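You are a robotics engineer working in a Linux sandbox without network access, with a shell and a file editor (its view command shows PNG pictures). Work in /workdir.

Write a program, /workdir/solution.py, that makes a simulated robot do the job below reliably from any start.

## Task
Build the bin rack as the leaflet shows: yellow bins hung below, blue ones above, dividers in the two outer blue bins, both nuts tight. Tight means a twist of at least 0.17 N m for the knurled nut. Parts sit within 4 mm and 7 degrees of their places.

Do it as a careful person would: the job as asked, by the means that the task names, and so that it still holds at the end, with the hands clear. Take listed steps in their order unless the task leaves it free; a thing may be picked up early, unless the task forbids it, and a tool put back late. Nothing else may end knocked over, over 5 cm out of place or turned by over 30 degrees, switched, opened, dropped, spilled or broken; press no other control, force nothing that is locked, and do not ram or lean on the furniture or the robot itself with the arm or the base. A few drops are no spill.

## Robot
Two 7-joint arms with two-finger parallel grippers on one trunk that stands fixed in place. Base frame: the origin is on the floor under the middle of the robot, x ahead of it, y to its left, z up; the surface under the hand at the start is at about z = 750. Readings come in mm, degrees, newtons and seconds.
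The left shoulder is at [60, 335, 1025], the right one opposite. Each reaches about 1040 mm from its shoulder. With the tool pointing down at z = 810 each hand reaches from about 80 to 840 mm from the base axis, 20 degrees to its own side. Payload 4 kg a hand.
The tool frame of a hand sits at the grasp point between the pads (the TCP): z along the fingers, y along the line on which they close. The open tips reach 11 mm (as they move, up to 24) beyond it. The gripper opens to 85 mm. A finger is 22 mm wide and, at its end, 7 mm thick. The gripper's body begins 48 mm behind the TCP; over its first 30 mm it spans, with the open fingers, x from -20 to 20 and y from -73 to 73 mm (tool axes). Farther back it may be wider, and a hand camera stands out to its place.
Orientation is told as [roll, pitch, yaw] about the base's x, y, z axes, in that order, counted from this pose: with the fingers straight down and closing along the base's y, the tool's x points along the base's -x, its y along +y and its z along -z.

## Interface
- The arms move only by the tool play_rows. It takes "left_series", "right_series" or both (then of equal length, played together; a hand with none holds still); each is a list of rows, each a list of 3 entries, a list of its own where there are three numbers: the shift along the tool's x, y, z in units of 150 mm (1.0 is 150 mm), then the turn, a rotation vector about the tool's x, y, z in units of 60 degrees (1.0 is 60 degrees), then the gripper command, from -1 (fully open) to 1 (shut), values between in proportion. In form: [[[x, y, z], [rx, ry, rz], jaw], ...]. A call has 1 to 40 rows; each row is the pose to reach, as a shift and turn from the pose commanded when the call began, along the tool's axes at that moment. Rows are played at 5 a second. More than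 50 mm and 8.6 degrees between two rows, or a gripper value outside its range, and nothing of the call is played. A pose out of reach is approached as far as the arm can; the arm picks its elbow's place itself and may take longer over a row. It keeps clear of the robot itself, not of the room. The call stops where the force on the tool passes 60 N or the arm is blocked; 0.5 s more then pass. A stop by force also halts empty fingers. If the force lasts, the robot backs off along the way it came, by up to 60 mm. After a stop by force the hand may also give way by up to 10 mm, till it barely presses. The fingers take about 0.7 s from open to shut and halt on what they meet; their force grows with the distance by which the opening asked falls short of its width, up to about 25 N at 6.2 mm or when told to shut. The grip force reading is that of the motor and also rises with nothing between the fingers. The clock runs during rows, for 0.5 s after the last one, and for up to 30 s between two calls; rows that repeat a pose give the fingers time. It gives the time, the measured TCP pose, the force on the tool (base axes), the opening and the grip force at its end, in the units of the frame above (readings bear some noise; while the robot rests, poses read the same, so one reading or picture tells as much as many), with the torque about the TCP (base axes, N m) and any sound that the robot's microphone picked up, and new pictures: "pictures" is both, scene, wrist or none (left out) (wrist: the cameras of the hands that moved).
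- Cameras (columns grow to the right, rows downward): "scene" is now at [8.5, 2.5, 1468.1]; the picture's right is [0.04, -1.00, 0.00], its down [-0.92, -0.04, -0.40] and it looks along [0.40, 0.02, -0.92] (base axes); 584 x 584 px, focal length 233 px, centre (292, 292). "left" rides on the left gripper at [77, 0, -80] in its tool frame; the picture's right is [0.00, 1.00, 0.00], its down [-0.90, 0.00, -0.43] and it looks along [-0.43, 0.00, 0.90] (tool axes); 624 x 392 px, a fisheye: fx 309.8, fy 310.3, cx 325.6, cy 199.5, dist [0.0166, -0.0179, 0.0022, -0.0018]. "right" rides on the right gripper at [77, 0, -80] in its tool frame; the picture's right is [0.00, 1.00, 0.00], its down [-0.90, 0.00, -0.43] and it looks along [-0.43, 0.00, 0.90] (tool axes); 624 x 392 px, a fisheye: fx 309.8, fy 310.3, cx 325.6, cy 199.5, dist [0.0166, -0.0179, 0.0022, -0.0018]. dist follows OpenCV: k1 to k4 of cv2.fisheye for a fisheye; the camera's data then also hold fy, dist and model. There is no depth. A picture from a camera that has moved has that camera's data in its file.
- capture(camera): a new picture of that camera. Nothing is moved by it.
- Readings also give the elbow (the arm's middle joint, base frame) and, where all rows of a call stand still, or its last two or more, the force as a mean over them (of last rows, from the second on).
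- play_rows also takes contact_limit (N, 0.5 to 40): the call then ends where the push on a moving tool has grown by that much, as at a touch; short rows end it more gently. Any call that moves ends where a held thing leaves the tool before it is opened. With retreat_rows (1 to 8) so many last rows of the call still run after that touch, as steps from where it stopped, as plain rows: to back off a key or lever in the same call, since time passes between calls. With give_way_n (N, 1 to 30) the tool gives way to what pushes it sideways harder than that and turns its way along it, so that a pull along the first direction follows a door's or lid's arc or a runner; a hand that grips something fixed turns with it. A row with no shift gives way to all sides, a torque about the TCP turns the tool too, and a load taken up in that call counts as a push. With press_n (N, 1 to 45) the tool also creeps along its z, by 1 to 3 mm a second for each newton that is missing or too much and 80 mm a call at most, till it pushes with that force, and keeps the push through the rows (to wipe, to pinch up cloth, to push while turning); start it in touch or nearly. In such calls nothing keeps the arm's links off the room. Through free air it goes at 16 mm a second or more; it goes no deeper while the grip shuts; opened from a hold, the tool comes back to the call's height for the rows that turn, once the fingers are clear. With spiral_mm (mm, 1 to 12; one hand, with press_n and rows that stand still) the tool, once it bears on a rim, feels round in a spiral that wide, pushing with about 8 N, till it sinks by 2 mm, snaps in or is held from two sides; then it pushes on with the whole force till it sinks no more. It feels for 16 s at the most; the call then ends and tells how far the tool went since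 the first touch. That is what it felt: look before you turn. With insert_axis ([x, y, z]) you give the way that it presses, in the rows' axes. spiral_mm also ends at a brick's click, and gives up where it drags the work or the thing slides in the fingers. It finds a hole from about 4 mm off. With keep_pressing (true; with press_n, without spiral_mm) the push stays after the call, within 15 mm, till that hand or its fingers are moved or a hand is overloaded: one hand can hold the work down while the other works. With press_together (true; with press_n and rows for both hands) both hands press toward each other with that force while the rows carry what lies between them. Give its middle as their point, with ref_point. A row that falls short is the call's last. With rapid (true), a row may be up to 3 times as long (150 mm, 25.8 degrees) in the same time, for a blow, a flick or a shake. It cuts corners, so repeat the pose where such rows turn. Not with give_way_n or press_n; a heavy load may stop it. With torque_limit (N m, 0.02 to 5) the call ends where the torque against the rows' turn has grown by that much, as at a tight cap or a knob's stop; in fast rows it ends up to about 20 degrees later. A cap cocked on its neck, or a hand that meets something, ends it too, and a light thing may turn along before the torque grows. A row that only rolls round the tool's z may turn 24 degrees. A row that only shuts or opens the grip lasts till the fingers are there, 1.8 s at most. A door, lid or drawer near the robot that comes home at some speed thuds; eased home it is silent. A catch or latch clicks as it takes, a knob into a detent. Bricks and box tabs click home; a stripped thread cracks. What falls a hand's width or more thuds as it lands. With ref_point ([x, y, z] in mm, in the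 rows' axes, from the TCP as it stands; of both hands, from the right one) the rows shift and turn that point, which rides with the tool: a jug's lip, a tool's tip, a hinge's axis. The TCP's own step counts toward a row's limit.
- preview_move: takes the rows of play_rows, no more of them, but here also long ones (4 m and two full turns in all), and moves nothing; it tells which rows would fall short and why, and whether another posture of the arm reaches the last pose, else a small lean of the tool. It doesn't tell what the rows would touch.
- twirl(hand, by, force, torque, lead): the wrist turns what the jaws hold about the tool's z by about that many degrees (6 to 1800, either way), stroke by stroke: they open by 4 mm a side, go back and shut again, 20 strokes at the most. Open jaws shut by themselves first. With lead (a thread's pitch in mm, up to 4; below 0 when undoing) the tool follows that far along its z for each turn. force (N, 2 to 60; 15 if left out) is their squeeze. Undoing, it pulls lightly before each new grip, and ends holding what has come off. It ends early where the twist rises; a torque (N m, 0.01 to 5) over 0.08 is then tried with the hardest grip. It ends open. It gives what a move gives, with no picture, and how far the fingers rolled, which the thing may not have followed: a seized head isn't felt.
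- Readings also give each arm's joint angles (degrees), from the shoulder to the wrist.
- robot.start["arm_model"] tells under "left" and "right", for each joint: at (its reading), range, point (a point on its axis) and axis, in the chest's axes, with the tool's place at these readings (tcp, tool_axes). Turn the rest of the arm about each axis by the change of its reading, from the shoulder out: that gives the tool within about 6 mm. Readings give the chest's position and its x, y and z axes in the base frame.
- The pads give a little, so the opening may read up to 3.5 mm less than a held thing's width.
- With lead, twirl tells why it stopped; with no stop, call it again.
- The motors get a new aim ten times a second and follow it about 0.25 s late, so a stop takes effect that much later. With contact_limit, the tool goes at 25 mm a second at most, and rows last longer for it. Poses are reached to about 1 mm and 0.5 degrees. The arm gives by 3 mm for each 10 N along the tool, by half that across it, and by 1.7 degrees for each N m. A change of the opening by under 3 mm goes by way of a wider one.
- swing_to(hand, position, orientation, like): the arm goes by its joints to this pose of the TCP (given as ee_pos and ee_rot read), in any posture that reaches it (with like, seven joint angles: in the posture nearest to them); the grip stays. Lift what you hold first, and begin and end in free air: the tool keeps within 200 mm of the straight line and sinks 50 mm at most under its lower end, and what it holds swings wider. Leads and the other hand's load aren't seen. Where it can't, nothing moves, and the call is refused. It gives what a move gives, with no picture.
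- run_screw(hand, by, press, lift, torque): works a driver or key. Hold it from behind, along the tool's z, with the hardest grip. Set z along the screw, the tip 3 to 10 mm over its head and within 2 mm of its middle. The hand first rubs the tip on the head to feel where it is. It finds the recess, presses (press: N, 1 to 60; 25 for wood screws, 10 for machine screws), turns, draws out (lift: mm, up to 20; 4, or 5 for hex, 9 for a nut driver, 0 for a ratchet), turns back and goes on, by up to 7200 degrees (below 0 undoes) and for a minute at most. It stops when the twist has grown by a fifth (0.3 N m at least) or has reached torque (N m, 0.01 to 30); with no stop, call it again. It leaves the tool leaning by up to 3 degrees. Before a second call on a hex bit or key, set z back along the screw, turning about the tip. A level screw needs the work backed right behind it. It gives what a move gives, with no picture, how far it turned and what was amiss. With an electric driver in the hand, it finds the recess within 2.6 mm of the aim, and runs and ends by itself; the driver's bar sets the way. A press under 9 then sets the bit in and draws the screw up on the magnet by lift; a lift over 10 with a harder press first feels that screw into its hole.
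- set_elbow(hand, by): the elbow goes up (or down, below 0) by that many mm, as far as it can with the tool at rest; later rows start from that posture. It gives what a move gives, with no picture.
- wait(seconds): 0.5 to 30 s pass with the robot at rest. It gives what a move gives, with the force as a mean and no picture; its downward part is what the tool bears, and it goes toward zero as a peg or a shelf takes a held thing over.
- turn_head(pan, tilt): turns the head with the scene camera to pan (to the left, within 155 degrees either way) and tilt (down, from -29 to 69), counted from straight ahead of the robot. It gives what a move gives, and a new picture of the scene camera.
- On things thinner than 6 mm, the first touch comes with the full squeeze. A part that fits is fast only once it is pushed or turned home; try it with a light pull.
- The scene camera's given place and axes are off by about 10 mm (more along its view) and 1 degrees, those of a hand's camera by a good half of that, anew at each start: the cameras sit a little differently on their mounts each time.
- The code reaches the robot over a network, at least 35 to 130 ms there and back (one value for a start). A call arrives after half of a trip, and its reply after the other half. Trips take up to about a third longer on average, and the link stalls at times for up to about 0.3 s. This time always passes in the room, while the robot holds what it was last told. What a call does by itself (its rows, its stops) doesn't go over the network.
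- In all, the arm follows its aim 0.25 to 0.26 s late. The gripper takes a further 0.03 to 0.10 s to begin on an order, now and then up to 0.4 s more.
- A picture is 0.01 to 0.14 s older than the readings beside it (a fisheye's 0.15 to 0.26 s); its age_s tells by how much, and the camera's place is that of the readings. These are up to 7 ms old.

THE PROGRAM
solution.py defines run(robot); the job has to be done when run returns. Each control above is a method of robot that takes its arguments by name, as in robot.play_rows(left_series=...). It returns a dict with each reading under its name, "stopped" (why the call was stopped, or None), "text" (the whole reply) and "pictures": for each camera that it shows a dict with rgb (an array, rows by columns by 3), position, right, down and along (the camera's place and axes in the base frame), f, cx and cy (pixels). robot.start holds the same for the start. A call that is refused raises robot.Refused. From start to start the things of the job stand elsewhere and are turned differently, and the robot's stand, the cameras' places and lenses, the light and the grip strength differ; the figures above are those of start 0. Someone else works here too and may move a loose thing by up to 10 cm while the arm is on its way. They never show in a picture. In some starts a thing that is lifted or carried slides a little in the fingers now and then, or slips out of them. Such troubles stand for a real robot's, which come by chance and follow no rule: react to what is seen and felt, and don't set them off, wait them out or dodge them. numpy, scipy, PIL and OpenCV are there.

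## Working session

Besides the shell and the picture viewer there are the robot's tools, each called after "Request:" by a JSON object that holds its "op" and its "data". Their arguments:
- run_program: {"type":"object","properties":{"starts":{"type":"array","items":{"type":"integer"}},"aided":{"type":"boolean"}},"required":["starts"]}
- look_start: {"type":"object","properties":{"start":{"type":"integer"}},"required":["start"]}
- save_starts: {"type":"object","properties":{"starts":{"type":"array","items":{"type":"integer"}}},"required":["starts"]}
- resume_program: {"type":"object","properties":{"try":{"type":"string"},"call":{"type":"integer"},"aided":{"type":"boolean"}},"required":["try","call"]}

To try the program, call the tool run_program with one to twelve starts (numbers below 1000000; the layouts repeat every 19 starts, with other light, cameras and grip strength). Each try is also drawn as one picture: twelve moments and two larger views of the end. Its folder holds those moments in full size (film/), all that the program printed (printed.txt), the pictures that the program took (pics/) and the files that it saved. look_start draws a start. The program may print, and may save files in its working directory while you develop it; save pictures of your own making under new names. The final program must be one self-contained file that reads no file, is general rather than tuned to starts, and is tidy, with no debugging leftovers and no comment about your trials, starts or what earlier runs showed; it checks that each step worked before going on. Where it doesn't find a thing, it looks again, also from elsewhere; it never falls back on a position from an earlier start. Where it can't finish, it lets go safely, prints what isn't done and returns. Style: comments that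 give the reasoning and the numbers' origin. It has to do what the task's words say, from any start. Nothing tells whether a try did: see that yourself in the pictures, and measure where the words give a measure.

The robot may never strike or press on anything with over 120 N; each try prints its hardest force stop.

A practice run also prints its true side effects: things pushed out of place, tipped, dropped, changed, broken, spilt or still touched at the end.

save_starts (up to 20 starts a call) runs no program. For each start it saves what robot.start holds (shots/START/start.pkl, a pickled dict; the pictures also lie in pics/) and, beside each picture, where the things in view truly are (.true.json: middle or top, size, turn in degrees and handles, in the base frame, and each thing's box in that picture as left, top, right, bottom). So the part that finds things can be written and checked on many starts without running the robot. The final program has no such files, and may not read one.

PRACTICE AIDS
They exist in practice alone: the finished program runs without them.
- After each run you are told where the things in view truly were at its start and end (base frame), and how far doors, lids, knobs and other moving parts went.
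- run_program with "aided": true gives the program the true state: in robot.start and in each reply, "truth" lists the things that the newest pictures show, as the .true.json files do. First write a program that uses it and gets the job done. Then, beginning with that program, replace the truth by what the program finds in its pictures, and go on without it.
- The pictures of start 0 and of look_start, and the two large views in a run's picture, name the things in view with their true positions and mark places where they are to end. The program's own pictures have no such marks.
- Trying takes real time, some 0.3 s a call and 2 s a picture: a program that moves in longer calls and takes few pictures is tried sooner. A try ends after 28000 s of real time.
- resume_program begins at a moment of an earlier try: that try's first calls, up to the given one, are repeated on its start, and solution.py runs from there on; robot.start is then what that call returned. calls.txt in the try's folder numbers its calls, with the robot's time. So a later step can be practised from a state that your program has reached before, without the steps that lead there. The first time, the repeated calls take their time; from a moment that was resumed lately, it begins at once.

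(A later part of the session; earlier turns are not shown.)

View /workdir/runs/038_start43/film.png

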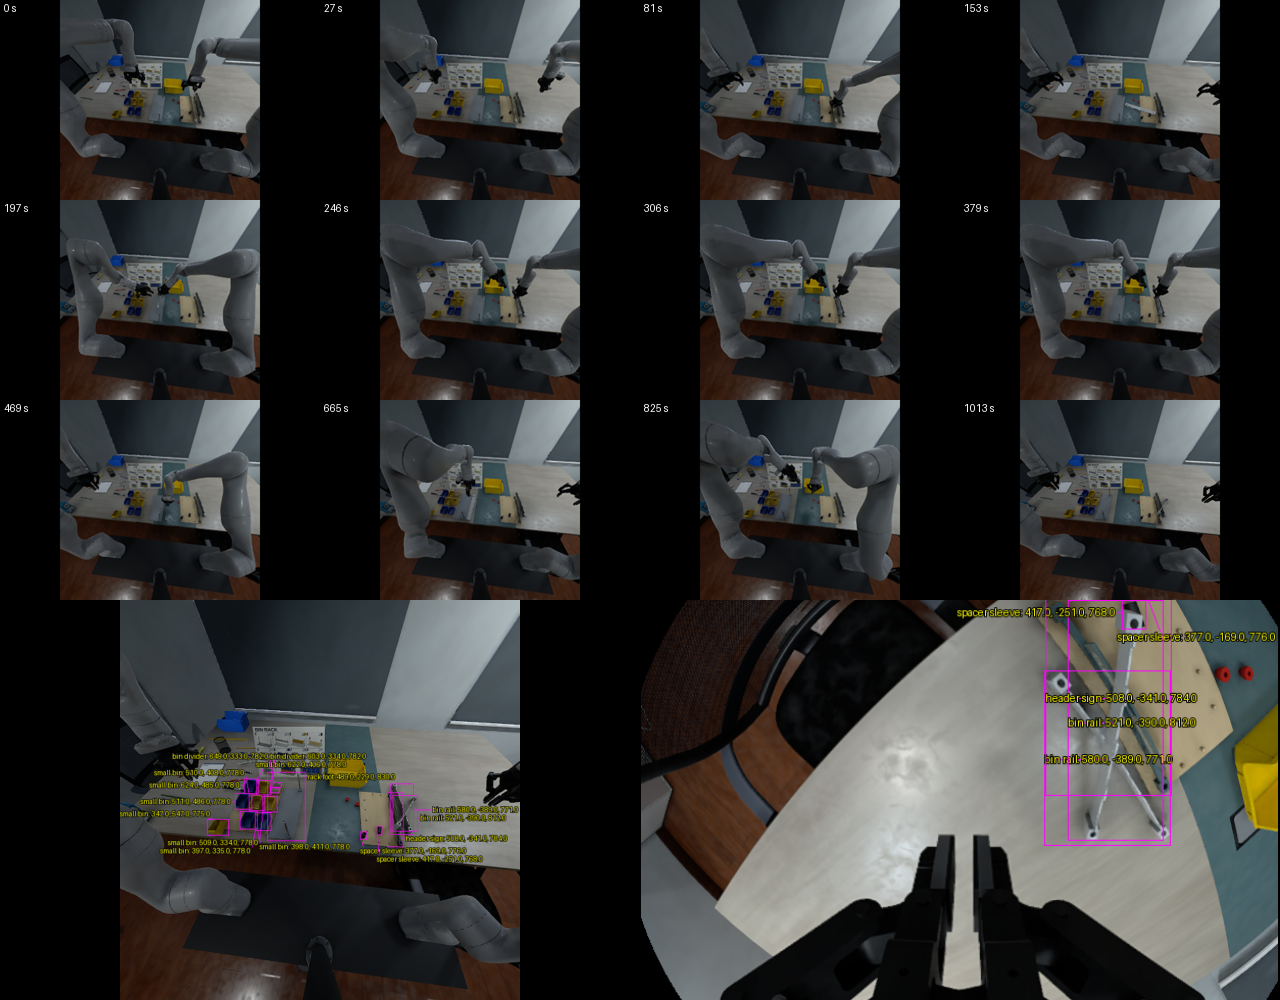

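```bash
cd /workdir; cat src/p90_job.py src/p94_work.py
```

```text
# ----------------------------------------------------------------------------
# The leaflet
# ----------------------------------------------------------------------------
RAIL_TOP, STACK_TOP = 35.8, 145.5
THREAD = 9.0  # a nut slides over the stud's plain tip and comes to rest this far above its seat
FLAT = ("rail", "sign", "divider")
HOVER = 26.0  # a part waits this far over its entry, in case it has slid down in the fingers


class Place:
    """Where a part belongs: its pose on the part in another place, or with no carrier on the table.

    entry: how far above its seat the part first meets its carrier.
    """

    def __init__(self, kind, colour, carrier, offset, entry):
        self.kind, self.colour, self.carrier, self.entry = kind, colour or COLOURS[kind], carrier, entry
        self.offset, self.part, self.tight = offset, None, False
        self.rise = entry + HOVER
        self.lead = np.array([0, -8.0 if kind == "bin" else 0.0, self.rise])  # a bin's wall has to pass the rail's top

    @property
    def pose(self):
        return (self.carrier.part or self.carrier).pose @ self.offset if self.carrier else self.offset

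    def suits(self, part):
        return (part.kind, part.colour) == (self.kind, self.colour) and not part.placed

    def miss(self, part):
        """How far a part is off this place: (mm at its middle, degrees)."""
        shift = part.middle - apply(self.pose, part.shape.middle)
        shift[2] = max(shift[2], 0.4 * shift[2])  # nothing sinks into its seat: that is mostly the picture's error
        return np.linalg.norm(shift), min(gap(self.pose, part.pose @ S)[1] for S in SYMMETRIES[self.kind])

    def book(self, part):
        part.placed, self.part = True, part
        if part.kind != "bin":  # the others are guided more closely than they can be measured
            part.pose = self.pose

    def __str__(self):
        return f"{self.colour} bin" if self.kind == "bin" else self.kind


def slot(bin_place):
    return Place("divider", None, bin_place, pose([0, SLOT_Y, BIN_WALL]), 37)


def leaflet(foot):
    """The leaflet's steps in their order, each a list of places."""
    base = Place("foot", None, None, foot.pose, 0)
    base.book(foot)

    def on_posts(kind, xs, z):
        return [Place(kind, None, base, pose([x, 0, z]), POST_TOP - z) for x in xs]

    def on_rail(colour, rail):
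        return [Place("bin", colour, rail, pose([x, -HOOK_Y, RAIL_TOP - HOOK_Z]), 11) for x in NOTCHES]

    # Collar, rail, sleeve, rail and sign are stacked: 20 + 36 + 36 + 36 + 17.5 mm.
    lower, upper, posts = on_posts("rail", [0], 20), on_posts("rail", [0], 92), (-POST_X, POST_X)
    blue = on_rail("blue", upper[0])
    return [lower, on_rail("yellow", lower[0]), on_posts("sleeve", posts, 56), upper, blue,
            [slot(blue[0]), slot(blue[-1])], on_posts("sign", [0], 128), on_posts("nut", posts, STACK_TOP + THREAD)]


# ----------------------------------------------------------------------------
# Moving about
# ----------------------------------------------------------------------------
def parking(hand):
    """High over the hand's own side of the table; with a load, well away from the table's edge."""
    x, y = (520, 380) if hand.load else (400, 520)
    return pose([x, SIDE[hand.name] * y, 1080], tool_axes(SIDE[hand.name] * 40))


class Mover:
    """Leads the hands through free air."""

    def __init__(self, robot):
        self.rig, self.world = Rig(robot), World()
        self.steps = []

    def note(self, *words):
        pass

    def path_to(self, hand, goal):
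        """Rows to goal that are clear of the room and that the arm can follow, or None."""
        for legs in self.world.routes(hand, goal):
            path = [T for leg in legs if max(gap(leg[0], leg[-1])) > 0.01 for T in paced(leg, 30 if hand.load else 42)]
            if hand.can_follow(path or [goal]):
                return path or [goal]
        return None

    def follow(self, hand, path, picture=False):
        stop = "no free way" if path is None else hand.play(path, rest=2, picture=picture)
        if stop:
            raise Setback(stop)

    def travel(self, hand, goal, picture=False):
        path = self.path_to(hand, goal)
        if not path:
            self.note("DETOUR", hand.name)
            if not self.rig.other(hand).load:
                self.park(self.rig.other(hand))
            self.park(hand)
            path = self.path_to(hand, goal)
        self.follow(hand, path, picture)

    def park(self, hand):
        """Out of the way, to where the arm can also be set straight."""
        goal = parking(hand)
        path = self.path_to(hand, goal) if max(gap(hand.aim, goal)) > 30 else []
        if path is None:  # rows cannot get there from this posture, but from high up the joints can
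            high = shifted(hand.aim, max(0.0, 1060 - hand.aim[2, 3]) * UP)
            hand.play(hand.way(high, 25))
            if hand.tool[2, 3] < 990:
                raise Setback("no free way")
        elif path:
            self.follow(hand, path)
        if path is None or hand.astray:
            self.rig.call("swing_to", hand=hand.name, position=goal[:3, 3].tolist(),
                          orientation=[0, 0, SIDE[hand.name] * 40],
                          like=joint_angles(hand.name, goal[None])[0][0].tolist())
            hand.lose_aim()

    def lift(self, hand, picture=False):
        """Till the load is clear, of the posts too if it sits on them."""
        part, way = hand.load, self.world.way_out(hand)
        distance = next((d for d in range(55, 190, 15)
                         if self.world.room(part.shape, shifted(part.pose, d * way), [part]) > 8), 55)
        return hand.play(hand.way(shifted(hand.aim, distance * way), 10), rest=2, picture=picture)

    def draw_back(self, hand):
        """Along the fingers to where the camera shows what they have left."""
        goal = backed(hand.aim, STANDOFF)
        stop = hand.play(hand.way(goal, 15), rest=2, picture=True)
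        if stop and "left the tool" in stop:  # a part that leans on a pad still counts as held
            stop = hand.play(hand.way(goal, 15), rest=2, picture=True)
        return stop


# ----------------------------------------------------------------------------
# Handling the parts
# ----------------------------------------------------------------------------
class Worker(Looker):
    """Takes parts, brings them to the rack and seats them."""

    def sight(self, hand, part, views):
        """Refits a part that a hand is coming to take, from the table or from the other hand."""
        giver = self.rig.other(hand)
        if giver.load is part:
            if len(views) == 1:
                self.measure_grip(giver, views[0])
            self.refit(part, views, spread=(2.5, 2.5, 2.5, 1.5, 1.5, 1.5))
        elif len(views) == 1:
            self.relocate(part, views)
        else:
            self.refit(part, views, spread=(2, 2, 1, 0.5, 0.5, 1.5))
        # The newest view is judged alone: the part may have been moved since the one before.
        if fit(part, views[-1:], self.world.parts, np.zeros(6), (1.0,)) < LEAST_SCORE[part.kind]:
            raise Setback(f"the {part} is not where it was", part)

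    def grip(self, hand, part, grasp, symmetry):
        """Closes in on a part with two looks and shuts the fingers on it."""
        self.world.failed.append((hand, grasp))
        hand.order, hand.grasp, hand.tries = grasp.wide, grasp, 0
        held, views = symmetry @ grasp.pose, []
        self.travel(hand, backed(part.pose @ held, STANDOFF), picture=True)
        views.append(hand.view())
        self.sight(hand, part, views)
        self.world.missed.append(grasp.fingertips(part.pose @ held))
        if hand.play(line(hand.aim, backed(part.pose @ held, 32), 8), rest=2, picture=True, contact_limit=6):
            raise Setback(f"the fingers met something above the {part}", part)
        views.append(hand.view())
        self.sight(hand, part, views)
        goal = part.pose @ held
        stop = hand.play([backed(goal, 32), *line(backed(goal, 32), goal, 3)], rest=1, contact_limit=5)
        self.note("down", stop, hand)
        if stop and gap(hand.tool, goal)[0] > max(4, grasp.depth - 1.5):  # past the grasp's spot, a hold will do
            raise Setback(f"the fingers met something at the {part}", part)
        tips = apply(goal, gripper_shape(round(grasp.width)).corners)[:, 2].min()
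        if stop or (tips < apply(part.pose, part.shape.corners)[:, 2].min() + 1.5 and not self.rig.other(hand).load):
            # Nearer to what the part lies on than a picture can tell: touch that, then allow for the tips' swing.
            swing = (tip_depth(grasp.width) - tip_depth(grasp.wide)) * -goal[2, 2]
            if not stop:
                hand.play(line(hand.aim, shifted(goal, -(swing + 4) * UP), 0.7), contact_limit=2.5)
            hand.play([shifted(hand.tool, swing * UP)], rest=1)
        hand.set_opening(0, rest=1)
        self.note("shut", hand.opening, grasp.width, hand)
        if not hand.holds or hand.opening > grasp.width + 2.5:
            raise Setback(f"the grip on the {part} reads {hand.opening} mm", part)
        self.world.missed.pop()
        # The pads have centred the part and turned it flat to them.
        slip = inverse(hand.tool) @ part.pose @ held
        hand.grip = pose(slip[:3, 3] * [1, 0, 1], turn(y=turn_vector(slip)[1])) @ inverse(grasp.pose)
        hand.load, part.pose = part, hand.tool @ hand.grip

    def take(self, part, move):
        hand = move.hand
        self.park(self.rig.other(hand))
        if hand.astray:
            self.park(hand)
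        self.grip(hand, part, move.grasp, inverse(part.pose) @ move.at)
        stop = self.lift(hand, picture=True)
        if stop:
            raise Setback(stop)
        if part.kind not in FLAT:
            self.measure_grip(hand, hand.view())

    def release(self, hand):
        """Opens a little and draws back; gives the view from there."""
        part, hand.load = hand.load, None
        hand.set_opening(hand.grasp.loose, rest=1)
        stop = self.draw_back(hand)
        if stop:
            raise Setback(stop, part)
        return hand.view()

    def hand_over(self, errand):
        giver, taker = errand.take.hand, errand.put.hand
        self.note("HANDOVER", giver.name, errand.meetings[0][:3, 3], errand.meetings[0][:3, 2])
        self.park(taker)
        self.follow(giver, next(filter(None, (self.path_to(giver, T) for T in errand.meetings)), None))
        self.grip(taker, errand.part, errand.put.grasp, errand.symmetry)
        self.release(giver)
        self.park(giver)

    def bring(self, hand, place, to):
        """Carries the part to just over its place; gives the hand that then watches it, if any."""
        hand.grip = hand.grip @ inverse(inverse(place.pose) @ to)
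        hand.load.pose = hand.tool @ hand.grip

        def tool_at(height):
            return place.pose @ pose(height * UP) @ inverse(hand.grip)

        self.travel(hand, place.pose @ pose(place.lead) @ inverse(hand.grip), picture=True)
        view = hand.view()
        if place.kind not in FLAT:
            self.measure_grip(hand, view)
        if not place.carrier:
            return None
        if self.check_rack([view], (2, 2, 0.7, 0, 0, 0.4)) < RACK_SCORE - 0.05 and not self.rack_sure:
            raise Setback("the rack is not where it was", self.rack[0])
        if place.kind == "divider":
            self.refit(place.carrier.part, [view], spread=(1, 1, 0.7, 1, 1, 0.5))
        hand.raise_elbow()
        if place.kind not in FLAT:
            return None
        return self.post_watcher(hand, [hand.aim, tool_at(place.rise / 2), tool_at(0), backed(tool_at(0), STANDOFF)])

    def seat(self, hand, place, watcher):
        part = hand.load
        seating = Seating(hand, place.pose, lambda: self.observe(hand, watcher), self.note)
        if watcher:
            seating.observe()
        seating.move(place.entry + 8, 4)
        seating.observe()
        seating.weigh()
        seating.move(place.entry + 2, 2)
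        seating.feel(max(place.entry - (21 if place.kind != "divider" else 10), 3.5))
        seating.slide(3.5)
        seating.land()
        views = [self.release(hand)] + ([self.side_view(watcher)] if watcher else [])
        if not self.sits(place, part, views):
            raise Setback(f"the {part} does not sit in its place", part)

    def stand(self, hand, place):
        """Down onto the table, or a board on it, by touch."""
        part, seating = hand.load, Seating(hand, place.pose, None, self.note)
        seating.weigh()
        seating.move(-4, 2, contact_limit=3)
        seating.land()
        self.refit(part, [self.release(hand)], spread=(2, 2, 2, 2, 2, 2))

    def deliver(self, errand):
        """Does the rest of an errand whose part is in the hand."""
        if errand.meetings:
            self.hand_over(errand)
        hand, place = errand.put.hand, errand.place
        watcher = self.bring(hand, place, errand.put.to)
        self.note("BROUGHT", hand, place, watcher)
        if place.carrier:
            self.seat(hand, place, watcher)
        else:
            self.stand(hand, place)
```

```bash
cd /workdir; cat src/p92_look.py
```

```text
# ----------------------------------------------------------------------------
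# Looking: the survey of the table and closer looks
# ----------------------------------------------------------------------------
# Where the left camera looks on the table (x, y), from which height, with which yaw, pitch and
# opening; the right one mirrors it.  Many yaws and openings, as these views also calibrate it.
SURVEY = [(480, 250, 1110, 15, 5, 85), (640, 300, 1090, 25, -10, 60), (560, 60, 1100, 90, 22, 85),
          (560, 280, 1110, 90, 10, 35), (560, 480, 1110, 90, 5, 10), (720, 420, 1100, 180, 22, 85),
          (460, 380, 1100, 180, 5, 60), (660, 150, 1090, 180, 18, 35), (560, 540, 1110, 265, 15, 10),
          (560, 200, 1100, 265, 5, 85)]
TABLE = ((590, -70), (340, 690))  # middle and half size of the part of the table that the arms reach
RACK_SCORE = 0.42  # the rack in its place has half its edges or more borne out, elsewhere a third


def viewpoint(spot, height, R):
    """The tool's pose at which the camera sees a spot from that height, above the fingers in its picture."""
    ray = R @ turn(y=-11) @ UP
    eye = spot + ray * (height - spot[2]) / ray[2]
    return pose(eye - R @ MOUNT[:3, 3], R)


class Looker(Mover):
    """Keeps the world's model true to what the cameras show."""

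    def __init__(self, robot):
        super().__init__(robot)
        self.looks = 0  # each new look is taken from somewhat elsewhere
        self.rack_sure = False  # it was searched for, and found, since the last part went on
        self.first = None  # the survey's views and finds, if it found the whole kit

    @property
    def rack(self):
        """The foot and all that is on it."""
        return [part for part in self.world.parts if part.placed]

    def open_places(self):
        """The empty places of the first step that has any."""
        return next(filter(None, ([place for place in step if not place.part] for step in self.steps)), [])

    def missing(self):
        """How many parts of each (kind, colour) the leaflet needs beyond the known ones."""
        wanted = collections.Counter((place.kind, place.colour) for step in self.steps for place in step)
        return wanted - collections.Counter((part.kind, part.colour) for part in self.world.parts)

    def tour(self):
        """Views of the whole table, by both hands at once."""
        views, (back, out) = [], [(0, 0), (50, 60), (-10, 110), (80, 20)][self.looks % 4]
        self.looks += 1
        for x, y, height, yaw, pitch, opening in SURVEY:
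            paths = {}
            for hand in self.rig.hands:
                side = SIDE[hand.name]
                hand.order = opening
                goal = viewpoint(np.array([x - back, side * (y + out), 770]), height, tool_axes(side * yaw, pitch))
                paths[hand] = hand.way(goal, 42)
            if self.rig.play(paths, rest=3, picture=True):
                views += [hand.look() for hand in self.rig.hands]
            else:
                views += [hand.view() for hand in self.rig.hands]
        return views

    def circle(self, spot):
        """Near views of a spot from up to six sides, by the hand on its side of the table."""
        hand, views = self.rig.left if spot[1] > 0 else self.rig.right, []
        self.park(self.rig.other(hand))
        hand.order = 85
        self.looks += 1
        for i, yaw in enumerate(SIDE[hand.name] * (np.arange(-20, 300, 55) + 18 * (self.looks % 3))):
            heights = (1060, 1110, 1000) if i % 2 else (1000, 1050, 1100)  # the higher views take in more
            tools = np.array([viewpoint(np.r_[spot[:2], 770], height, tool_axes(yaw, pitch, roll))
                              for height in heights for pitch, roll in
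                              ((0, 0), (15, 0), (-15, 0), (10, 20), (10, -20), (30, 0), (-30, 0))])
            tools = [T for T in tools[reach_margin(hand.name, tools) > 12]
                     if self.world.room(gripper_shape(85), T) > 25]
            path = next(filter(None, (self.path_to(hand, T) for T in tools[:3])), None)
            if path:
                self.follow(hand, path, picture=True)
                views.append(hand.view())
        return views

    def survey(self):
        """Calibrates the hand cameras and finds the kit."""
        views, pairs = self.tour(), []
        own = {hand: [view for view in views if view.hand is hand] for hand in self.rig.hands}
        for hand in self.rig.hands:
            hand.mount = find_mount(own[hand])
            for view in own[hand]:
                view.set_mount(hand.mount)
            matches = matched_rays(own[hand])
            if not matches:
                raise Setback("the pictures show too little")
            hand.mount = level_mount(hand.mount, own[hand], matches)
            pairs += matches
        search, parts = Search(views, *TABLE), []
        for kind, colour, count in KIT:
            parts += search.find(kind, colour, count, parts)
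        if not parts or parts[0].kind != "foot":
            raise Setback("the rack's foot is not in sight")
        for hand in self.rig.hands:
            hand.mount = calibrate(hand.mount, own[hand], [Part(p.kind, p.pose, p.colour) for p in parts])
        for part in parts:
            self.refit(part, search.nearest_views(part), parts)
        self.world.clutter = search.clutter(pairs, parts)
        self.world.grid, self.world.bare = search.grid, search.bareness()
        self.world.parts = [piece for part in parts for piece in pieces(part)]
        self.steps = leaflet(parts[0])
        if not self.missing():
            self.first = [view.packed() for view in views], [copy.copy(part) for part in self.world.parts]

    def look_closely(self, spot):
        """Gives the views and whether all is found."""
        views = self.circle(spot)
        return views, bool(views) and self.update(Hunt(views, spot[:2], (230, 230), spot, self.first), spot, 170)

    def look_again(self, near, everywhere):
        """Closely around a spot; while anything is missing, over the whole table, and closely at other spots."""
        views, found = self.look_closely(near)
        if found and not everywhere:
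            return
        for hand in self.rig.hands:
            self.park(hand)
        hunt = Hunt(views + self.tour(), *TABLE, near, self.first)
        self.update(hunt, near, np.inf)
        self.world.bare = hunt.bareness()
        spots = [part.middle for part in sorted(hunt.doubtful, key=lambda part: -part.score)[:1]]
        spots += [near + turn(z=137.5 * self.looks + angle) @ (100 * X) for angle in (0, 180)]
        del hunt, views
        for spot in spots[:2]:
            if self.missing():
                self.look_closely(spot)

    def update(self, search, near, radius):
        """Checks what lies around a spot and looks there for all that is missing; says if all is found."""
        parts, foot = self.world.parts, self.rack[0]
        rack_found = foot.shape.distance(apply(inverse(foot.pose), near[None]))[0] > radius or self.find_rack(search)
        for part in [p for p in parts if not p.placed and p.kind != "holder"]:
            if np.linalg.norm((part.middle - near)[:2]) < radius:
                views = search.nearest_views(part)
                score = self.relocate(part, views) * colour_agreement(part, views, parts)
                self.note("check", str(part), part.pose[:3, 3], score)
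                if score < LEAST_SCORE[part.kind]:
                    parts.remove(part)
        for place in next((step for step in self.steps if not all(p.part for p in step)), []) if rack_found else []:
            if place.part and place.kind != "nut" and self.faulty(place, search):
                parts.remove(place.part)
                place.part = None
            if not place.part and self.missing()[place.kind, place.colour]:
                self.look_on(place, search)
        search.slots = [p.pose @ pose([0, y, 0]) for p in parts if p.kind == "holder" for y in HOLDER_SLOTS]
        search.slots += [slot(place).pose for place in self.steps[4] if place.part]
        for (kind, colour), count in self.missing().items():
            for part in search.find(kind, colour, count, parts):
                self.note("found", part, part.pose, search.nearest_views(part)[::-1], part.score)
                part.stray = True
                parts.append(part)
        if self.missing()["divider", COLOURS["divider"]] == 2:  # the holder may have been moved away with both
            others = [part for part in parts if part.kind != "holder"]
            for pair in search.find("full holder", None, 1, others):
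                if not any(overlap(pair, part) for part in parts):
                    parts[:] = others + pieces(pair)
        return rack_found and not self.missing()

    def find_rack(self, search):
        """Fits the rack where it was, or else wherever its plate shows."""
        def fit_at(T):
            move = T @ inverse(foot.pose)
            for part in self.rack:
                part.pose = move @ part.pose
            return self.check_rack(search.nearest_views(foot)[:4], (4, 4, 1, 0, 0, 1.5)), foot.pose

        foot = self.rack[0]
        before, middle = foot.pose, pose(foot.shape.middle)
        best = fit_at(before)
        if best[0] < RACK_SCORE + 0.06:
            starts = [T @ middle @ pose(rotation=turn(z=yaw)) @ inverse(middle)
                      for _, T in search.candidates("foot", foot.colour, turn(), 4) for yaw in (0, 180)]
            best = max([best] + [fit_at(shifted(T, (before[2, 3] - T[2, 3]) * UP)) for T in starts],
                       key=lambda entry: entry[0])
        self.rack_sure = fit_at(best[1] if best[0] > RACK_SCORE else before)[0] > RACK_SCORE
        return self.rack_sure

    def look_on(self, place, search):
        """Looks for a part in its place, or caught on the way down to it."""
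        part = Part(place.kind, place.pose, place.colour)
        views = search.nearest_views(part)[:4]
        if self.sits(place, part, views):
            place.book(part)
            self.world.parts.append(part)
            return
        tries = []
        for height in np.arange(2, place.entry + 4, 5):
            part.pose = shifted(place.pose, height * UP)
            score = fit(part, views, self.world.parts, (3, 3, 3, 4, 4, 3), (4, 3, 2, 1.4, 1, 0.7))
            tries.append((score * colour_agreement(part, views, self.world.parts), part.pose))
        score, part.pose = max(tries, key=lambda entry: entry[0])
        self.note("on rack", part, place.pose, views, score)
        loose = [other for other in self.world.parts if not other.placed]
        if score > LEAST_SCORE[part.kind] + 0.08 and not any(overlap(part, other, 4) for other in loose):
            part.stray = True
            self.world.parts.append(part)

    def sits(self, place, part, views):
        """Whether the views show the part in the place, well within the task's 4 mm and 7 degrees."""
        part.pose = place.pose
        score = self.refit(part, views, spread=(2, 2, 2, 2, 2, 1))
        score *= colour_agreement(part, views, self.world.parts)
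        distance, angle = place.miss(part)
        self.note("OFF", score, np.r_[(inverse(place.pose) @ part.pose)[:3, 3], turn_vector(inverse(place.pose) @ part.pose)])
        return score > LEAST_SCORE[part.kind] and distance < 3.5 and angle < 5.5

    def faulty(self, place, search):
        """Whether a part that was placed is now plainly gone or off; one that is mostly hidden gets the benefit."""
        part, before = place.part, place.part.pose
        score = fit(part, search.nearest_views(part), self.world.parts, (1.5, 1.5, 1.5, 1.5, 1.5, 1))
        distance, angle = place.miss(part)
        self.note("review", str(part), score, part.seen, distance, angle)
        if part.kind != "bin" or score < LEAST_SCORE["bin"]:  # a bin has play, and its divider's place goes with it
            part.pose = before
        return part.seen > part.shape.lengths.sum() / 8 and (score < 0.33 or distance > 4.5 or angle > 7)

    def refit(self, part, views, blockers=None, spread=(3, 3, 1.0, 0.5, 0.5, 2), riders=()):
        before = part.pose
        spread = np.array(spread, float)
        if part.kind in ROUND and abs(part.pose[2, 2]) > 0.9:
            spread[5] = 0
        if part.kind == "foot":
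            spread[3:5] = 0
            part.pose = pose(part.pose[:3, 3], turn(z=heading(part.pose)))
        blockers = self.world.parts if blockers is None else blockers
        score = fit(part, views, blockers, spread, riders=riders)
        self.note("refit", part, before, views, score)
        return score

    def relocate(self, part, views):
        """Refits from several starts across the picture, since a thin part can lock onto a slot or a shadow."""
        before, tries = part.pose, []
        across = before[:3, 1] if part.kind in FLAT and lean(before) < 45 else views[0].tool[:3, 1]
        for side in (0, -2.5, 2.5, -5, 5):
            part.pose = shifted(before, side * across)
            tries.append((fit(part, views, self.world.parts, (3, 3, 1, 0.5, 0.5, 1)), part.pose))
        part.pose = max(tries, key=lambda entry: entry[0])[1]
        return self.refit(part, views)

    def check_rack(self, views, spread):
        return self.refit(self.rack[0], views, spread=spread, riders=self.rack[1:])

    def measure_grip(self, hand, view):
        """Finds how the part sits in the fingers: as it did, or slid down between them."""
        part, tool = hand.load, hand.tool
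        before, tries = tool @ hand.grip, []
        down = unit(np.cross(tool[:3, 1], np.cross(tool[:3, 1], UP)) + 1e-3 * tool[:3, 2])
        frame = pose(tool[:3, 3], np.c_[np.cross(tool[:3, 1], down), tool[:3, 1], down])
        # Of a round part the fingers leave too little to see to tell its turn, and nothing turns it.
        spread, doubt = ((0.4, 0, 3, 0, 0, 0), 0.6) if part.kind in ROUND else ((3, 0, 3, 0, 4, 0), 0.8)
        for slide in (0, -4, 4, 8, 12, 16, 20, 24):
            part.pose = shifted(before, slide * down)
            score = fit(part, [view], self.world.parts, spread, (5, 3.5, 2.5, 2, 1.4, 1, 0.7, 0.7, 0.7), frame=frame)
            # Chance bears out a third of any outline; a move has to be clearly better than none.
            evidence = part.seen * (score - 0.33) * (doubt if gap(part.pose, before)[0] > 3 else 1)
            tries.append((evidence, score, part.seen, part.pose))
        evidence, score, part.seen, part.pose = max(tries, key=lambda entry: entry[0])
        self.note("grip", part, before, [view], score)
        if evidence < 3:
            part.pose = before
        hand.grip = inverse(tool) @ part.pose

    def post_watcher(self, hand, holds):
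        """Puts the free hand where its camera sees the held part from the side, if there is such a place."""
        watcher = self.rig.other(hand)
        ranges = ((270, 0), (330, 0.5)) if hand.load.kind in LONG else ((195, 0), (250, 0.7))
        options = [(cost + extra, T) for distance, extra in ranges
                   for cost, T in self.world.lookouts(watcher, holds, distance)]
        watcher.order = 10
        for cost, T in sorted(options, key=lambda pair: pair[0])[:8]:
            path = self.path_to(watcher, T)
            if path:
                self.follow(watcher, path)
                self.note("lookout", cost, T[:3, 3], T[:3, 2])
                if hand.can_follow(holds):
                    return watcher
        self.note("NO LOOKOUT")
        self.park(watcher)
        return None

    def side_view(self, watcher):
        """A picture by the watching hand, moved to where it shows the rack as the working hand found it."""
        view = watcher.look()
        poses = [part.pose for part in self.rack]
        self.check_rack([view], (3, 3, 3, 0, 0, 0.4))
        view.set_mount(inverse(view.tool) @ poses[0] @ inverse(self.rack[0].pose) @ view.camera)
        for part, T in zip(self.rack, poses):
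            part.pose = T
        return view

    def observe(self, hand, watcher):
        if watcher:
            self.measure_grip(hand, self.side_view(watcher))
        elif hand.load.kind not in FLAT:
            self.measure_grip(hand, hand.look())
```

```bash
cd /workdir; head -20 runs/038_start43/dev.txt | cut -c1-200; grep -v '^~' runs/038_start43/dev.txt | cut -c1-170 | sed -n '91,200p' | grep -v -E "check|refit (nut|sleeve)" | head -70; cat dev/ov.py; cat dev/lib.py
```

```text
SNAP 0
~#10 t31 refit foot [467.7 39.8 749.4] d [-0.09 -0.63 2.1 -0.09 0.14 0.02] 0.49 seen 2064
~#10 t31 refit yellow bin [620.2 340. 757.3] d [-0.03 -0.14 1.49 0.14 0.01 -0.08] 0.79 seen 1366
~#10 t31 refit yellow bin [345.7 466.9 754.4] d [-0.34 -0.41 1.95 -0.08 0.23 0.06] 0.83 seen 1109
~#10 t31 refit yellow bin [507.9 339.5 757.4] d [-0.1 -0.22 1.78 -0.14 0.09 -0.04] 0.75 seen 1323
~#10 t31 refit yellow bin [507.7 264. 757.2] d [0.01 -0.13 1.78 -0.13 -0.12 -0.04] 0.76 seen 1331
~#10 t31 refit blue bin [508. 416.2 756.3] d [-0.03 -0.11 1.67 0.02 -0.02 -0.07] 0.76 seen 1313
~#10 t31 refit blue bin [396. 340.1 755.5] d [-0.05 0.26 1.71 0.09 -0.1 -0.01] 0.70 seen 839
~#10 t31 refit blue bin [395.6 264. 755.3] d [-0.13 0.14 1.61 0.03 -0.11 -0.04] 0.73 seen 951
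~#10 t31 refit blue bin [620.2 415.9 756.6] d [0.1 -0.13 1.58 0.23 -0.07 -0.08] 0.76 seen 1267
~#10 t31 refit nut [598.2 -92.2 748.1] d [-0.29 0.22 0.59 0.05 -0.03 -0. ] 0.90 seen 257
~#10 t31 refit nut [570.6 -148.6 749.3] d [-0.17 0.08 0.23 0.02 -0.02 -0. ] 0.88 seen 221
~#10 t31 refit sleeve [441.1 -257.6 756.1] d [-0.01 -0.21 0.65 0.05 0.01 0. ] 0.91 seen 244
~#10 t31 refit sleeve [374.7 -168.3 756. ] d [-0.23 -0.39 0.96 0.02 0.13 -0. ] 0.87 seen 301
~#10 t31 refit sign [506.6 -340.6 757.3] d [0.02 -0.04 1.02 0. 0.1 0.05] 0.76 seen 1895
~#10 t31 refit rail [578.1 -388.2 749.1] d [-0.04 0.12 1.05 0.01 0.11 0.08] 0.75 seen 2223
~#10 t31 refit rail [506.6 -293.5 757. ] d [-0.04 0.16 1.34 0.16 -0.06 0.09] 0.70 seen 2042
~#10 t31 refit full holder [625.5 263.9 758. ] d [0.02 0.09 1.44 -0.14 0.02 -0.06] 0.62 seen 1182
SNAP 10
#10 t31 PLAN rail [506 -293 777] R3/0=1.4
#222 t498 refit sign [506.4 -340.8 757.1] d [0.01 0. -0. 0.01 -0. -0. ] 0.83 seen 1962 o055
SNAP 222
#222 t498 PLAN rail [490 -20 768] L3/0->STATION[489 184 750]=2.6
#227 t544 refit rail [491.7 -20.2 748.3] d [0.15 0.06 -0.03 0.09 0.1 -0. ] 0.90 seen 250 o057
#228 t546 refit rail [491.5 -20.2 748. ] d [-0.2 0.02 -0.24 0.06 0.13 0.02] 0.90 seen 445 o058
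#230 t551 shut 2.80 3.20 e [0.1 -0.1 0.3 0. 0.1 -0. ] F [1. 0.6 -0.1] M [-0.03 0.04 -0.04] w 2.8
SNAP 233
#237 t562 leg -4 [0. 0. 0.] STOP 7 (touch [-0.1 15.3 -3.3] [-0.58 -0.03 0. ] [-2.5 -2.2]
#243 t575 leg 23.14 [0. 2.69 -0.17] None [-0.2 0.9 0.9] [0. -0.11 -0.05] [0.2 1.2]
#245 t578 leg 20.74 [0. 2.69 -0.17] None [-0.4 2.9 -0.6] [-0.08 -0. -0.06] [-0.5 -0.4]
#247 t581 leg 18.34 [0. 3.55 -0.17] None [-0.6 1.4 0.9] [-0.02 -0.07 -0.04] [0.3 1. ]
#250 t586 leg 14.74 [0. 3.98 -0.17] None [0.3 1.9 2. ] [-0.07 0.22 -0.04] [2.5 0.4]
#251 t587 leg 13.54 [0. 4.55 -0.17] None [0.1 0.4 3.5] [0.04 0.23 -0.02] [3.6 1.4]
#253 t591 refit rail [490.5 176.4 769.8] d [0.58 -1.15 1.86 0.01 0.45 -0.68] 0.45 seen 248 o059
SNAP 253
#253 t591 PLAN rail [490 176 790] L3/0=0.0
#255 t611 refit rail [491.7 167.6 769. ] d [1.49 -2.1 -0.84 -2.39 -0.23 -0.09] 0.30 seen 205 o060
#255 t611 SETBACK the rail is not where it was
SNAP 255
#268 t635 refit yellow bin [509.9 261.5 755.6] d [0.22 0.41 -1.08 0.07 -0.19 -0.08] 0.07 seen 1223 o061
#268 t635 refit blue bin [393.9 265. 755.6] d [-0.27 -0.63 0.15 -0.33 0.28 -1.31] 0.09 seen 1043 o062
#268 t635 refit divider [598.7 264.8 758.6] d [0.32 -0.27 0.14 0.03 -0.05 0.57] 0.08 seen 280 o063
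#268 t635 refit rail [531.5 -58. 780.4] d [0.85 2.09 3.11 1.44 -0.29 0.12] 0.08 seen 1008 o064
#268 t635 OFF 0.07 [0.85 2.09 3.11 1.44 -0.29 0.12]
#268 t635 on rack rail [530.9 -60.7 833.8] d [0.25 -0.55 56.52 4.49 -0.87 1.29] 0.24 seen 0 o065
#268 t635 found rail [487.4 161.8 757.5] d [0. 0. 0. 0. 0. 0.] 0.87 seen 1980 o066
#268 t635 found yellow bin [508.1 361.6 790.7] d [0. 0. 0. 0. 0. 0.] 0.48 seen 418 o067
#268 t635 found blue bin [391.2 406. 776. ] d [0. 0. 0. 0. 0. 0.] 0.42 seen 413 o068
#268 t635 found divider [407.7 161.1 725.3] d [0. 0. 0. 0. 0. 0.] 0.60 seen 190 o069
SNAP 268
#268 t635 PLAN rail [486 141 757] L36/90>R3/0=6.5
#273 t679 refit rail [487.4 161.7 758.4] d [-0.01 0.28 -0. 0.09 -0. -0.1 ] 0.90 seen 227 o070
#274 t682 refit rail [487.6 161.8 758.6] d [0.15 0.21 -0.09 0.22 0. -0.04] 0.88 seen 430 o071
#276 t686 shut 36.10 35.60 e [-1.3 2.2 -4.1 -0.5 -0.1 -0.6] F [1.1 3.5 -9.4] M [-0.21 -0.08 -0.09] w 36.1
#277 t689 HANDOVER left [420. 90. 950.] [-0.35 -0.61 -0.71]
#282 t716 grip rail [415.9 105.7 908.5] d [0.51 -0.19 0. 0. 0. 0.12] 0.77 seen 254 o072
#282 t716 refit rail [416.5 105.9 907.9] d [-0.25 -0.09 -0.78 -0.29 -0.5 0.02] 0.86 seen 208 o073
#283 t719 refit rail [417.3 105.6 907.5] d [0.3 -0.13 -0.89 -0.1 -0.32 0.02] 0.83 seen 358 o074
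#285 t723 shut 2.80 3.20 e [-0.2 0. 0.3 0.1 0.1 -0. ] F [0.4 0.2 0.7] M [-0.03 0. 0.03] w 2.8
#292 t743 refit foot [531.7 -57.5 757.3] d [1.07 2.66 0.06 0. 0. 0.08] 0.54 seen 240 o075
#295 t753 lookout 0.83 [530.95 80.41 1075.51] [-0. -0.68 -0.73]
SNAP 296
#297 t754 refit foot [534.8 -54.1 756.3] d [3.09 3.38 -0.99 0. 0. -0.11] 0.26 seen 637 o076
#297 t754 grip rail [531.9 -60.1 937.2] d [0.94 0. -7.02 0. -0.37 0. ] 0.30 seen 382 o077
#299 t758 refit foot [535. -54.6 755.9] d [3.3 2.83 -1.46 0. 0. -0.29] 0.26 seen 635 o078
#299 t758 grip rail [532.1 -57.2 919.1] d [0.48 -0. -6.72 -0. -0.4 -0. ] 0.26 seen 381 o079
#337 t819 SETBACK nothing bears the rail
SNAP 337
#338 t824 PLAN rail [531 -57 949] R3/0=0.5
#340 t826 refit foot [531.2 -57.1 757.3] d [-0.46 0.38 0.02 0. 0. -0.02] 0.54 seen 236 o080
#342 t827 lookout 0.37 [532.01 83.02 1075.18] [-0. -0.68 -0.73]
SNAP 343
#344 t828 refit foot [534.5 -53.4 756.9] d [3.32 3.64 -0.45 0. 0. -0.07] 0.25 seen 638 o081
#344 t828 grip rail [528.8 -57.4 940.7] d [-2.32 0. -2.58 -0. -2.72 -0. ] 0.28 seen 383 o082
#346 t832 refit foot [534.9 -54.2 756.2] d [3.66 2.92 -1.08 0. 0. -0.08] 0.25 seen 638 o083
#346 t832 grip rail [530.8 -56.9 918.9] d [-0.26 -0. -6.79 -0. -0.87 -0. ] 0.27 seen 382 o084
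#382 t890 SETBACK nothing bears the rail
SNAP 382
#383 t896 PLAN rail [530 -56 950] R3/0=0.5
#385 t897 refit foot [531.4 -57.2 757.5] d [0.21 -0.12 0.16 0. 0. -0.02] 0.53 seen 236 o085
#387 t898 lookout 0.37 [531.42 83.09 1075.37] [-0. -0.68 -0.73]
SNAP 388
#389 t899 refit foot [534.4 -53.9 756.8] d [3.02 3.27 -0.73 0. 0. -0.16] 0.26 seen 638 o086
#389 t899 grip rail [528.3 -57.9 941.4] d [-2.52 0. -2.35 -0. -2.87 -0. ] 0.29 seen 383 o087
#391 t903 refit foot [534.4 -54. 756.7] d [2.99 3.25 -0.8 0. 0. -0.15] 0.26 seen 639 o088
#391 t903 grip rail [531.1 -57.4 918.7] d [0.45 -0. -6.52 -0. -0.49 -0. ] 0.24 seen 381 o089
#429 t964 SETBACK nothing bears the rail
SNAP 429
#430 t969 PLAN rail [530 -57 949] R3/0->STATION[489 184 750]=0.5
#430 t969 DETOUR right
import sys,cv2,numpy as np,glob
# usage: ov.py run ncols scale o1 o2 ... [crop x0 y0 x1 y1 via env C]
import os
d=sorted(glob.glob(f'/workdir/runs/{sys.argv[1]}*'))[-1]; n=int(sys.argv[2]); s=float(sys.argv[3])
ims=[cv2.imread(f'{d}/{o}.jpg') for o in sys.argv[4:]]
if os.environ.get('C'):
    c=list(map(int,os.environ['C'].split(','))); ims=[i[c[1]:c[3],c[0]:c[2]] for i in ims]
ims=[cv2.resize(i,None,fx=s,fy=s,interpolation=cv2.INTER_AREA if s<1 else cv2.INTER_CUBIC) for i in ims]
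for i,o in zip(ims,sys.argv[4:]): cv2.putText(i,o,(5,20),0,0.6,(0,255,255),2)
while len(ims)%n: ims.append(ims[0]*0)
cv2.imwrite('/workdir/tmp/a.png',np.vstack([np.hstack(ims[i:i+n]) for i in range(0,len(ims),n)]))
import pickle,sys,time,glob,json
for f in sorted(glob.glob('/workdir/src/p[0-9]*.py')): exec(compile(open(f).read(),f,'exec'))
np.set_printoptions(precision=2,suppress=True,linewidth=170)
NM={'small bin':'bin','bin rail':'rail','header sign':'sign','rack foot':'foot','spacer sleeve':'sleeve','bin divider':'divider'}
def truth(s):
    out=[]
    for o in json.load(open(f'/workdir/shots/{s%19}/pics/000_scene.true.json'))['things']:
        k=NM[o['name']]; T=pose([*o['centre'][:2],o['centre'][2]-o['size'][2]/2],turn(z=o['yaw']))
        if k=='foot': T=T@pose([0,40,0])
        p=Part(k,T); p.tilt=o['tilt']; out.append(p)
    return out
def survey(s):
    S=pickle.load(open(f'/workdir/surv/{s}.pkl','rb'))
    V={h:[View(r['pictures'][h],r[h+'_gripper_width']) for r in S] for h in('left','right')}
    for h in V:
        for v in V[h]: v.hand=h
    return V
def tile(ims,n,path='/workdir/tmp/a.png'):
    ims=[i if i.ndim==3 else np.dstack([i]*3) for i in ims]
    H=max(i.shape[0] for i in ims);W=max(i.shape[1] for i in ims)
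    ims=[np.pad(i,((0,H-i.shape[0]),(0,W-i.shape[1]),(0,0))) for i in ims]
    while len(ims)%n: ims.append(ims[0]*0)
    cv2.imwrite(path,np.vstack([np.hstack(ims[i:i+n]) for i in range(0,len(ims),n)]))
def overlay(v,parts,z=2,pads=True,gamma=0.7,crop=None,blockers=None):
    im=cv2.resize((255*(v.rgb[...,::-1]/255.)**gamma).astype('u1'),None,fx=z,fy=z,interpolation=cv2.INTER_CUBIC)
    for T,s in [(p.pose,Sight.of_part(v,p,blockers or parts)) for p in parts]+([(v.tool,Sight.of_pads(v))] if pads else []):
        if len(s.points)<2: continue
        s.equations(T,0.8)
        for u,w in zip(v.project(apply(T,s.points)),s.support): cv2.circle(im,tuple(np.round(((u+.5)*z-.5)*16).astype(int)),13,(0,255,0) if w>0.25 else (0,0,255),-1,cv2.LINE_AA,4)
    if crop is not None: im=im[max(0,int(crop[1]*z)):int(crop[3]*z),max(0,int(crop[0]*z)):int(crop[2]*z)]
    return im
def md(m): d=inverse(MOUNT)@m; return np.r_[d[:3,3],turn_vector(d)]
import io,zlib,os
def _shape(k): return SHAPES[k]
class _U(pickle.Unpickler):
    def persistent_load(self, n): return globals()[n]
def state(run, call):
    d=sorted(glob.glob(f'/workdir/runs/{run}*'))[-1] if '/' not in run else run
    job,x=_U(io.BytesIO(zlib.decompress(open(f'{d}/state{call:04d}.bin','rb').read()))).load()[:2]
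    job.__dict__.setdefault('first',None); job.world.__dict__.setdefault('missed',[])
    for p in job.world.parts: p.__dict__.setdefault('stray',False)
    return job,x
def pic(path, opening, mount):
    j=json.load(open(path+'.json')); j['rgb']=cv2.imread(path+'.png')[...,::-1]
    return View(j,opening,mount)
_PICS={}
def load_obs(d,n):
    if '/' not in d: d=sorted(glob.glob(f'/workdir/runs/{d}*'))[-1]
    o=pickle.load(open(f'{d}/{n}.pkl','rb'))
    if d not in _PICS:
        fs=sorted(glob.glob(f'{d}/pics/*t.json'),key=lambda f:int(f.split('/')[-1].split('_')[0])); _PICS[d]=[(f[:-5],json.load(open(f))) for f in fs]
    views=[]
    for name,tool,camera,opening,*key in o['views']:
        eye=apply(tool,MOUNT[:3,3])
        c=[f for f,j in _PICS[d] if f.endswith(name) and np.linalg.norm(eye-j['position'])<0.06]
        vs=[pic(f,opening,inverse(tool)@camera) for f in c]
        if key: vs=[v for v in vs if int(v.rgb.sum())==key[0]]
        v=vs[0]; v.hand=name; views.append(v)
    o['views']=views; k,T,c=o['part']; o['part']=Part(k,T,c)
    ps=[]
    for k,T,c,pl in o['parts']: p=Part(k,T,c); p.placed=pl; ps.append(p)
    o['parts']=ps
    if 'bodies' in o: o['bodies']=[Part('hand',T,shape=gripper_shape(w)) for T,w in o['bodies']]
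    return o
def fake_reading(job):
    """Readings made up from the hands' aims, for offline planning."""
    r={}
    for h in job.rig.hands:
        R=h.aim[:3,:3]@DOWN
        r[f'{h.name}_ee_pos']=h.aim[:3,3]; r[f'{h.name}_ee_rot']=Rotation.from_matrix(R).as_euler('xyz',degrees=True)
        r[f'{h.name}_gripper_width']=h.grasp.width if h.load else h.order
        r[f'{h.name}_elbow']=arm_points(h.name,h.aim[None])[1][0]
        r[f'{h.name}_joint angles']=joint_angles(h.name,h.aim[None])[0][0]
        h.offsets=[]
    job.rig.reading=r
import re
def pics_between(run, a, b):
    """Views taken in calls a..b of a run (between the fits noted at those calls), with the mounts from its snapshots."""
    d=sorted(glob.glob(f'/workdir/runs/{run}*'))[-1]
    job,_=state(run,sorted(int(f[-8:-4]) for f in glob.glob(d+'/state*.bin'))[1])
    fs=sorted(glob.glob(d+'/pics/*t.json'),key=lambda f:(int(f.split('/')[-1].split('_')[0]),f))
    J=[json.load(open(f)) for f in fs]; P=np.array([j['position'] for j in J])
    if os.path.exists(d+'/views.txt'):
        out=[]; i=0
        for l in open(d+'/views.txt'):
            c,name,opening,eye,other,ow=eval(l)
            while np.linalg.norm(P[i]-eye)>0.1 or not fs[i].endswith(name+'.json'): i+=1
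            if a<=c<=b:
                h=job.rig.left if name=='left' else job.rig.right
                v=pic(fs[i][:-5],opening,h.mount); v.hand=h; v.call=c; v.bodies=[Part('hand',np.array(other),shape=gripper_shape(ow))]; out.append(v)
        return out
    obs=[(int(m[1]),m[2]) for m in re.finditer(r'#(\d+) t.* (o\d+)\n',open(d+'/dev.txt').read())]
    def newest(o):
        idx=[]
        for name,tool,camera,opening,key in pickle.load(open(f'{d}/{o}.pkl','rb'))['views']:
            idx+=[i for i in np.flatnonzero(np.linalg.norm(P-apply(tool,MOUNT[:3,3]),axis=1)<0.06) if int(cv2.imread(fs[i][:-5]+'.png').sum())==key]
        return max(idx)
    lo=max(newest(o) for c,o in [x for x in obs if x[0]<=a][-4:]); hi=max(newest(o) for c,o in [x for x in obs if x[0]<=b][-8:])
    out=[]
    for f in fs[lo+1:hi+1]:
        h=job.rig.left if f.endswith('left.json') else job.rig.right
        v=pic(f[:-5],85,h.mount); v.hand=h; out.append(v)
    return out
def truths(run,a,b,name):
    d=sorted(glob.glob(f'/workdir/runs/{run}*'))[-1]; out={}
    for f in sorted(glob.glob(d+'/truth*.pkl')):
        if a<=int(f[-8:-4])<=b:
            for o in pickle.load(open(f,'rb')):
                if name in o['name']: out[tuple(np.round(np.array(o['centre'])/6))]=o
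    return list(out.values())
def crop_at(v,p,half=60,z=3):
    u=v.project(np.array([p],float))[0]; im=(255*(v.rgb[...,::-1]/255.)**0.8).astype('u1')
    im=np.pad(im,((400,400),(400,400),(0,0))); x,y=np.clip(np.round(u+400).astype(int),half,[1424-half,1192-half])
    return cv2.resize(im[y-half:y+half,x-half:x+half],None,fx=z,fy=z,interpolation=cv2.INTER_CUBIC)
def tag(m): return f"{m.hand.name[0].upper()}{m.grasp.width:.0f}/{np.degrees(np.arccos(-(m.at@m.grasp.pose)[2,2])) if m.at is not None else 0:.0f}c{m.grasp.cost:.1f}"
def describe(job, e):
    t = f"{e.part} {e.part.middle.astype(int)} {tag(e.take)}" + (f">{tag(e.put)}" if e.meetings else '')
    if not e.place: t += '->TAKE ONLY'
    elif e.place not in job.open_places(): t += f"->STATION{e.place.pose[:3,3].astype(int)}"
    return t + f"={e.cost:.1f}"
```

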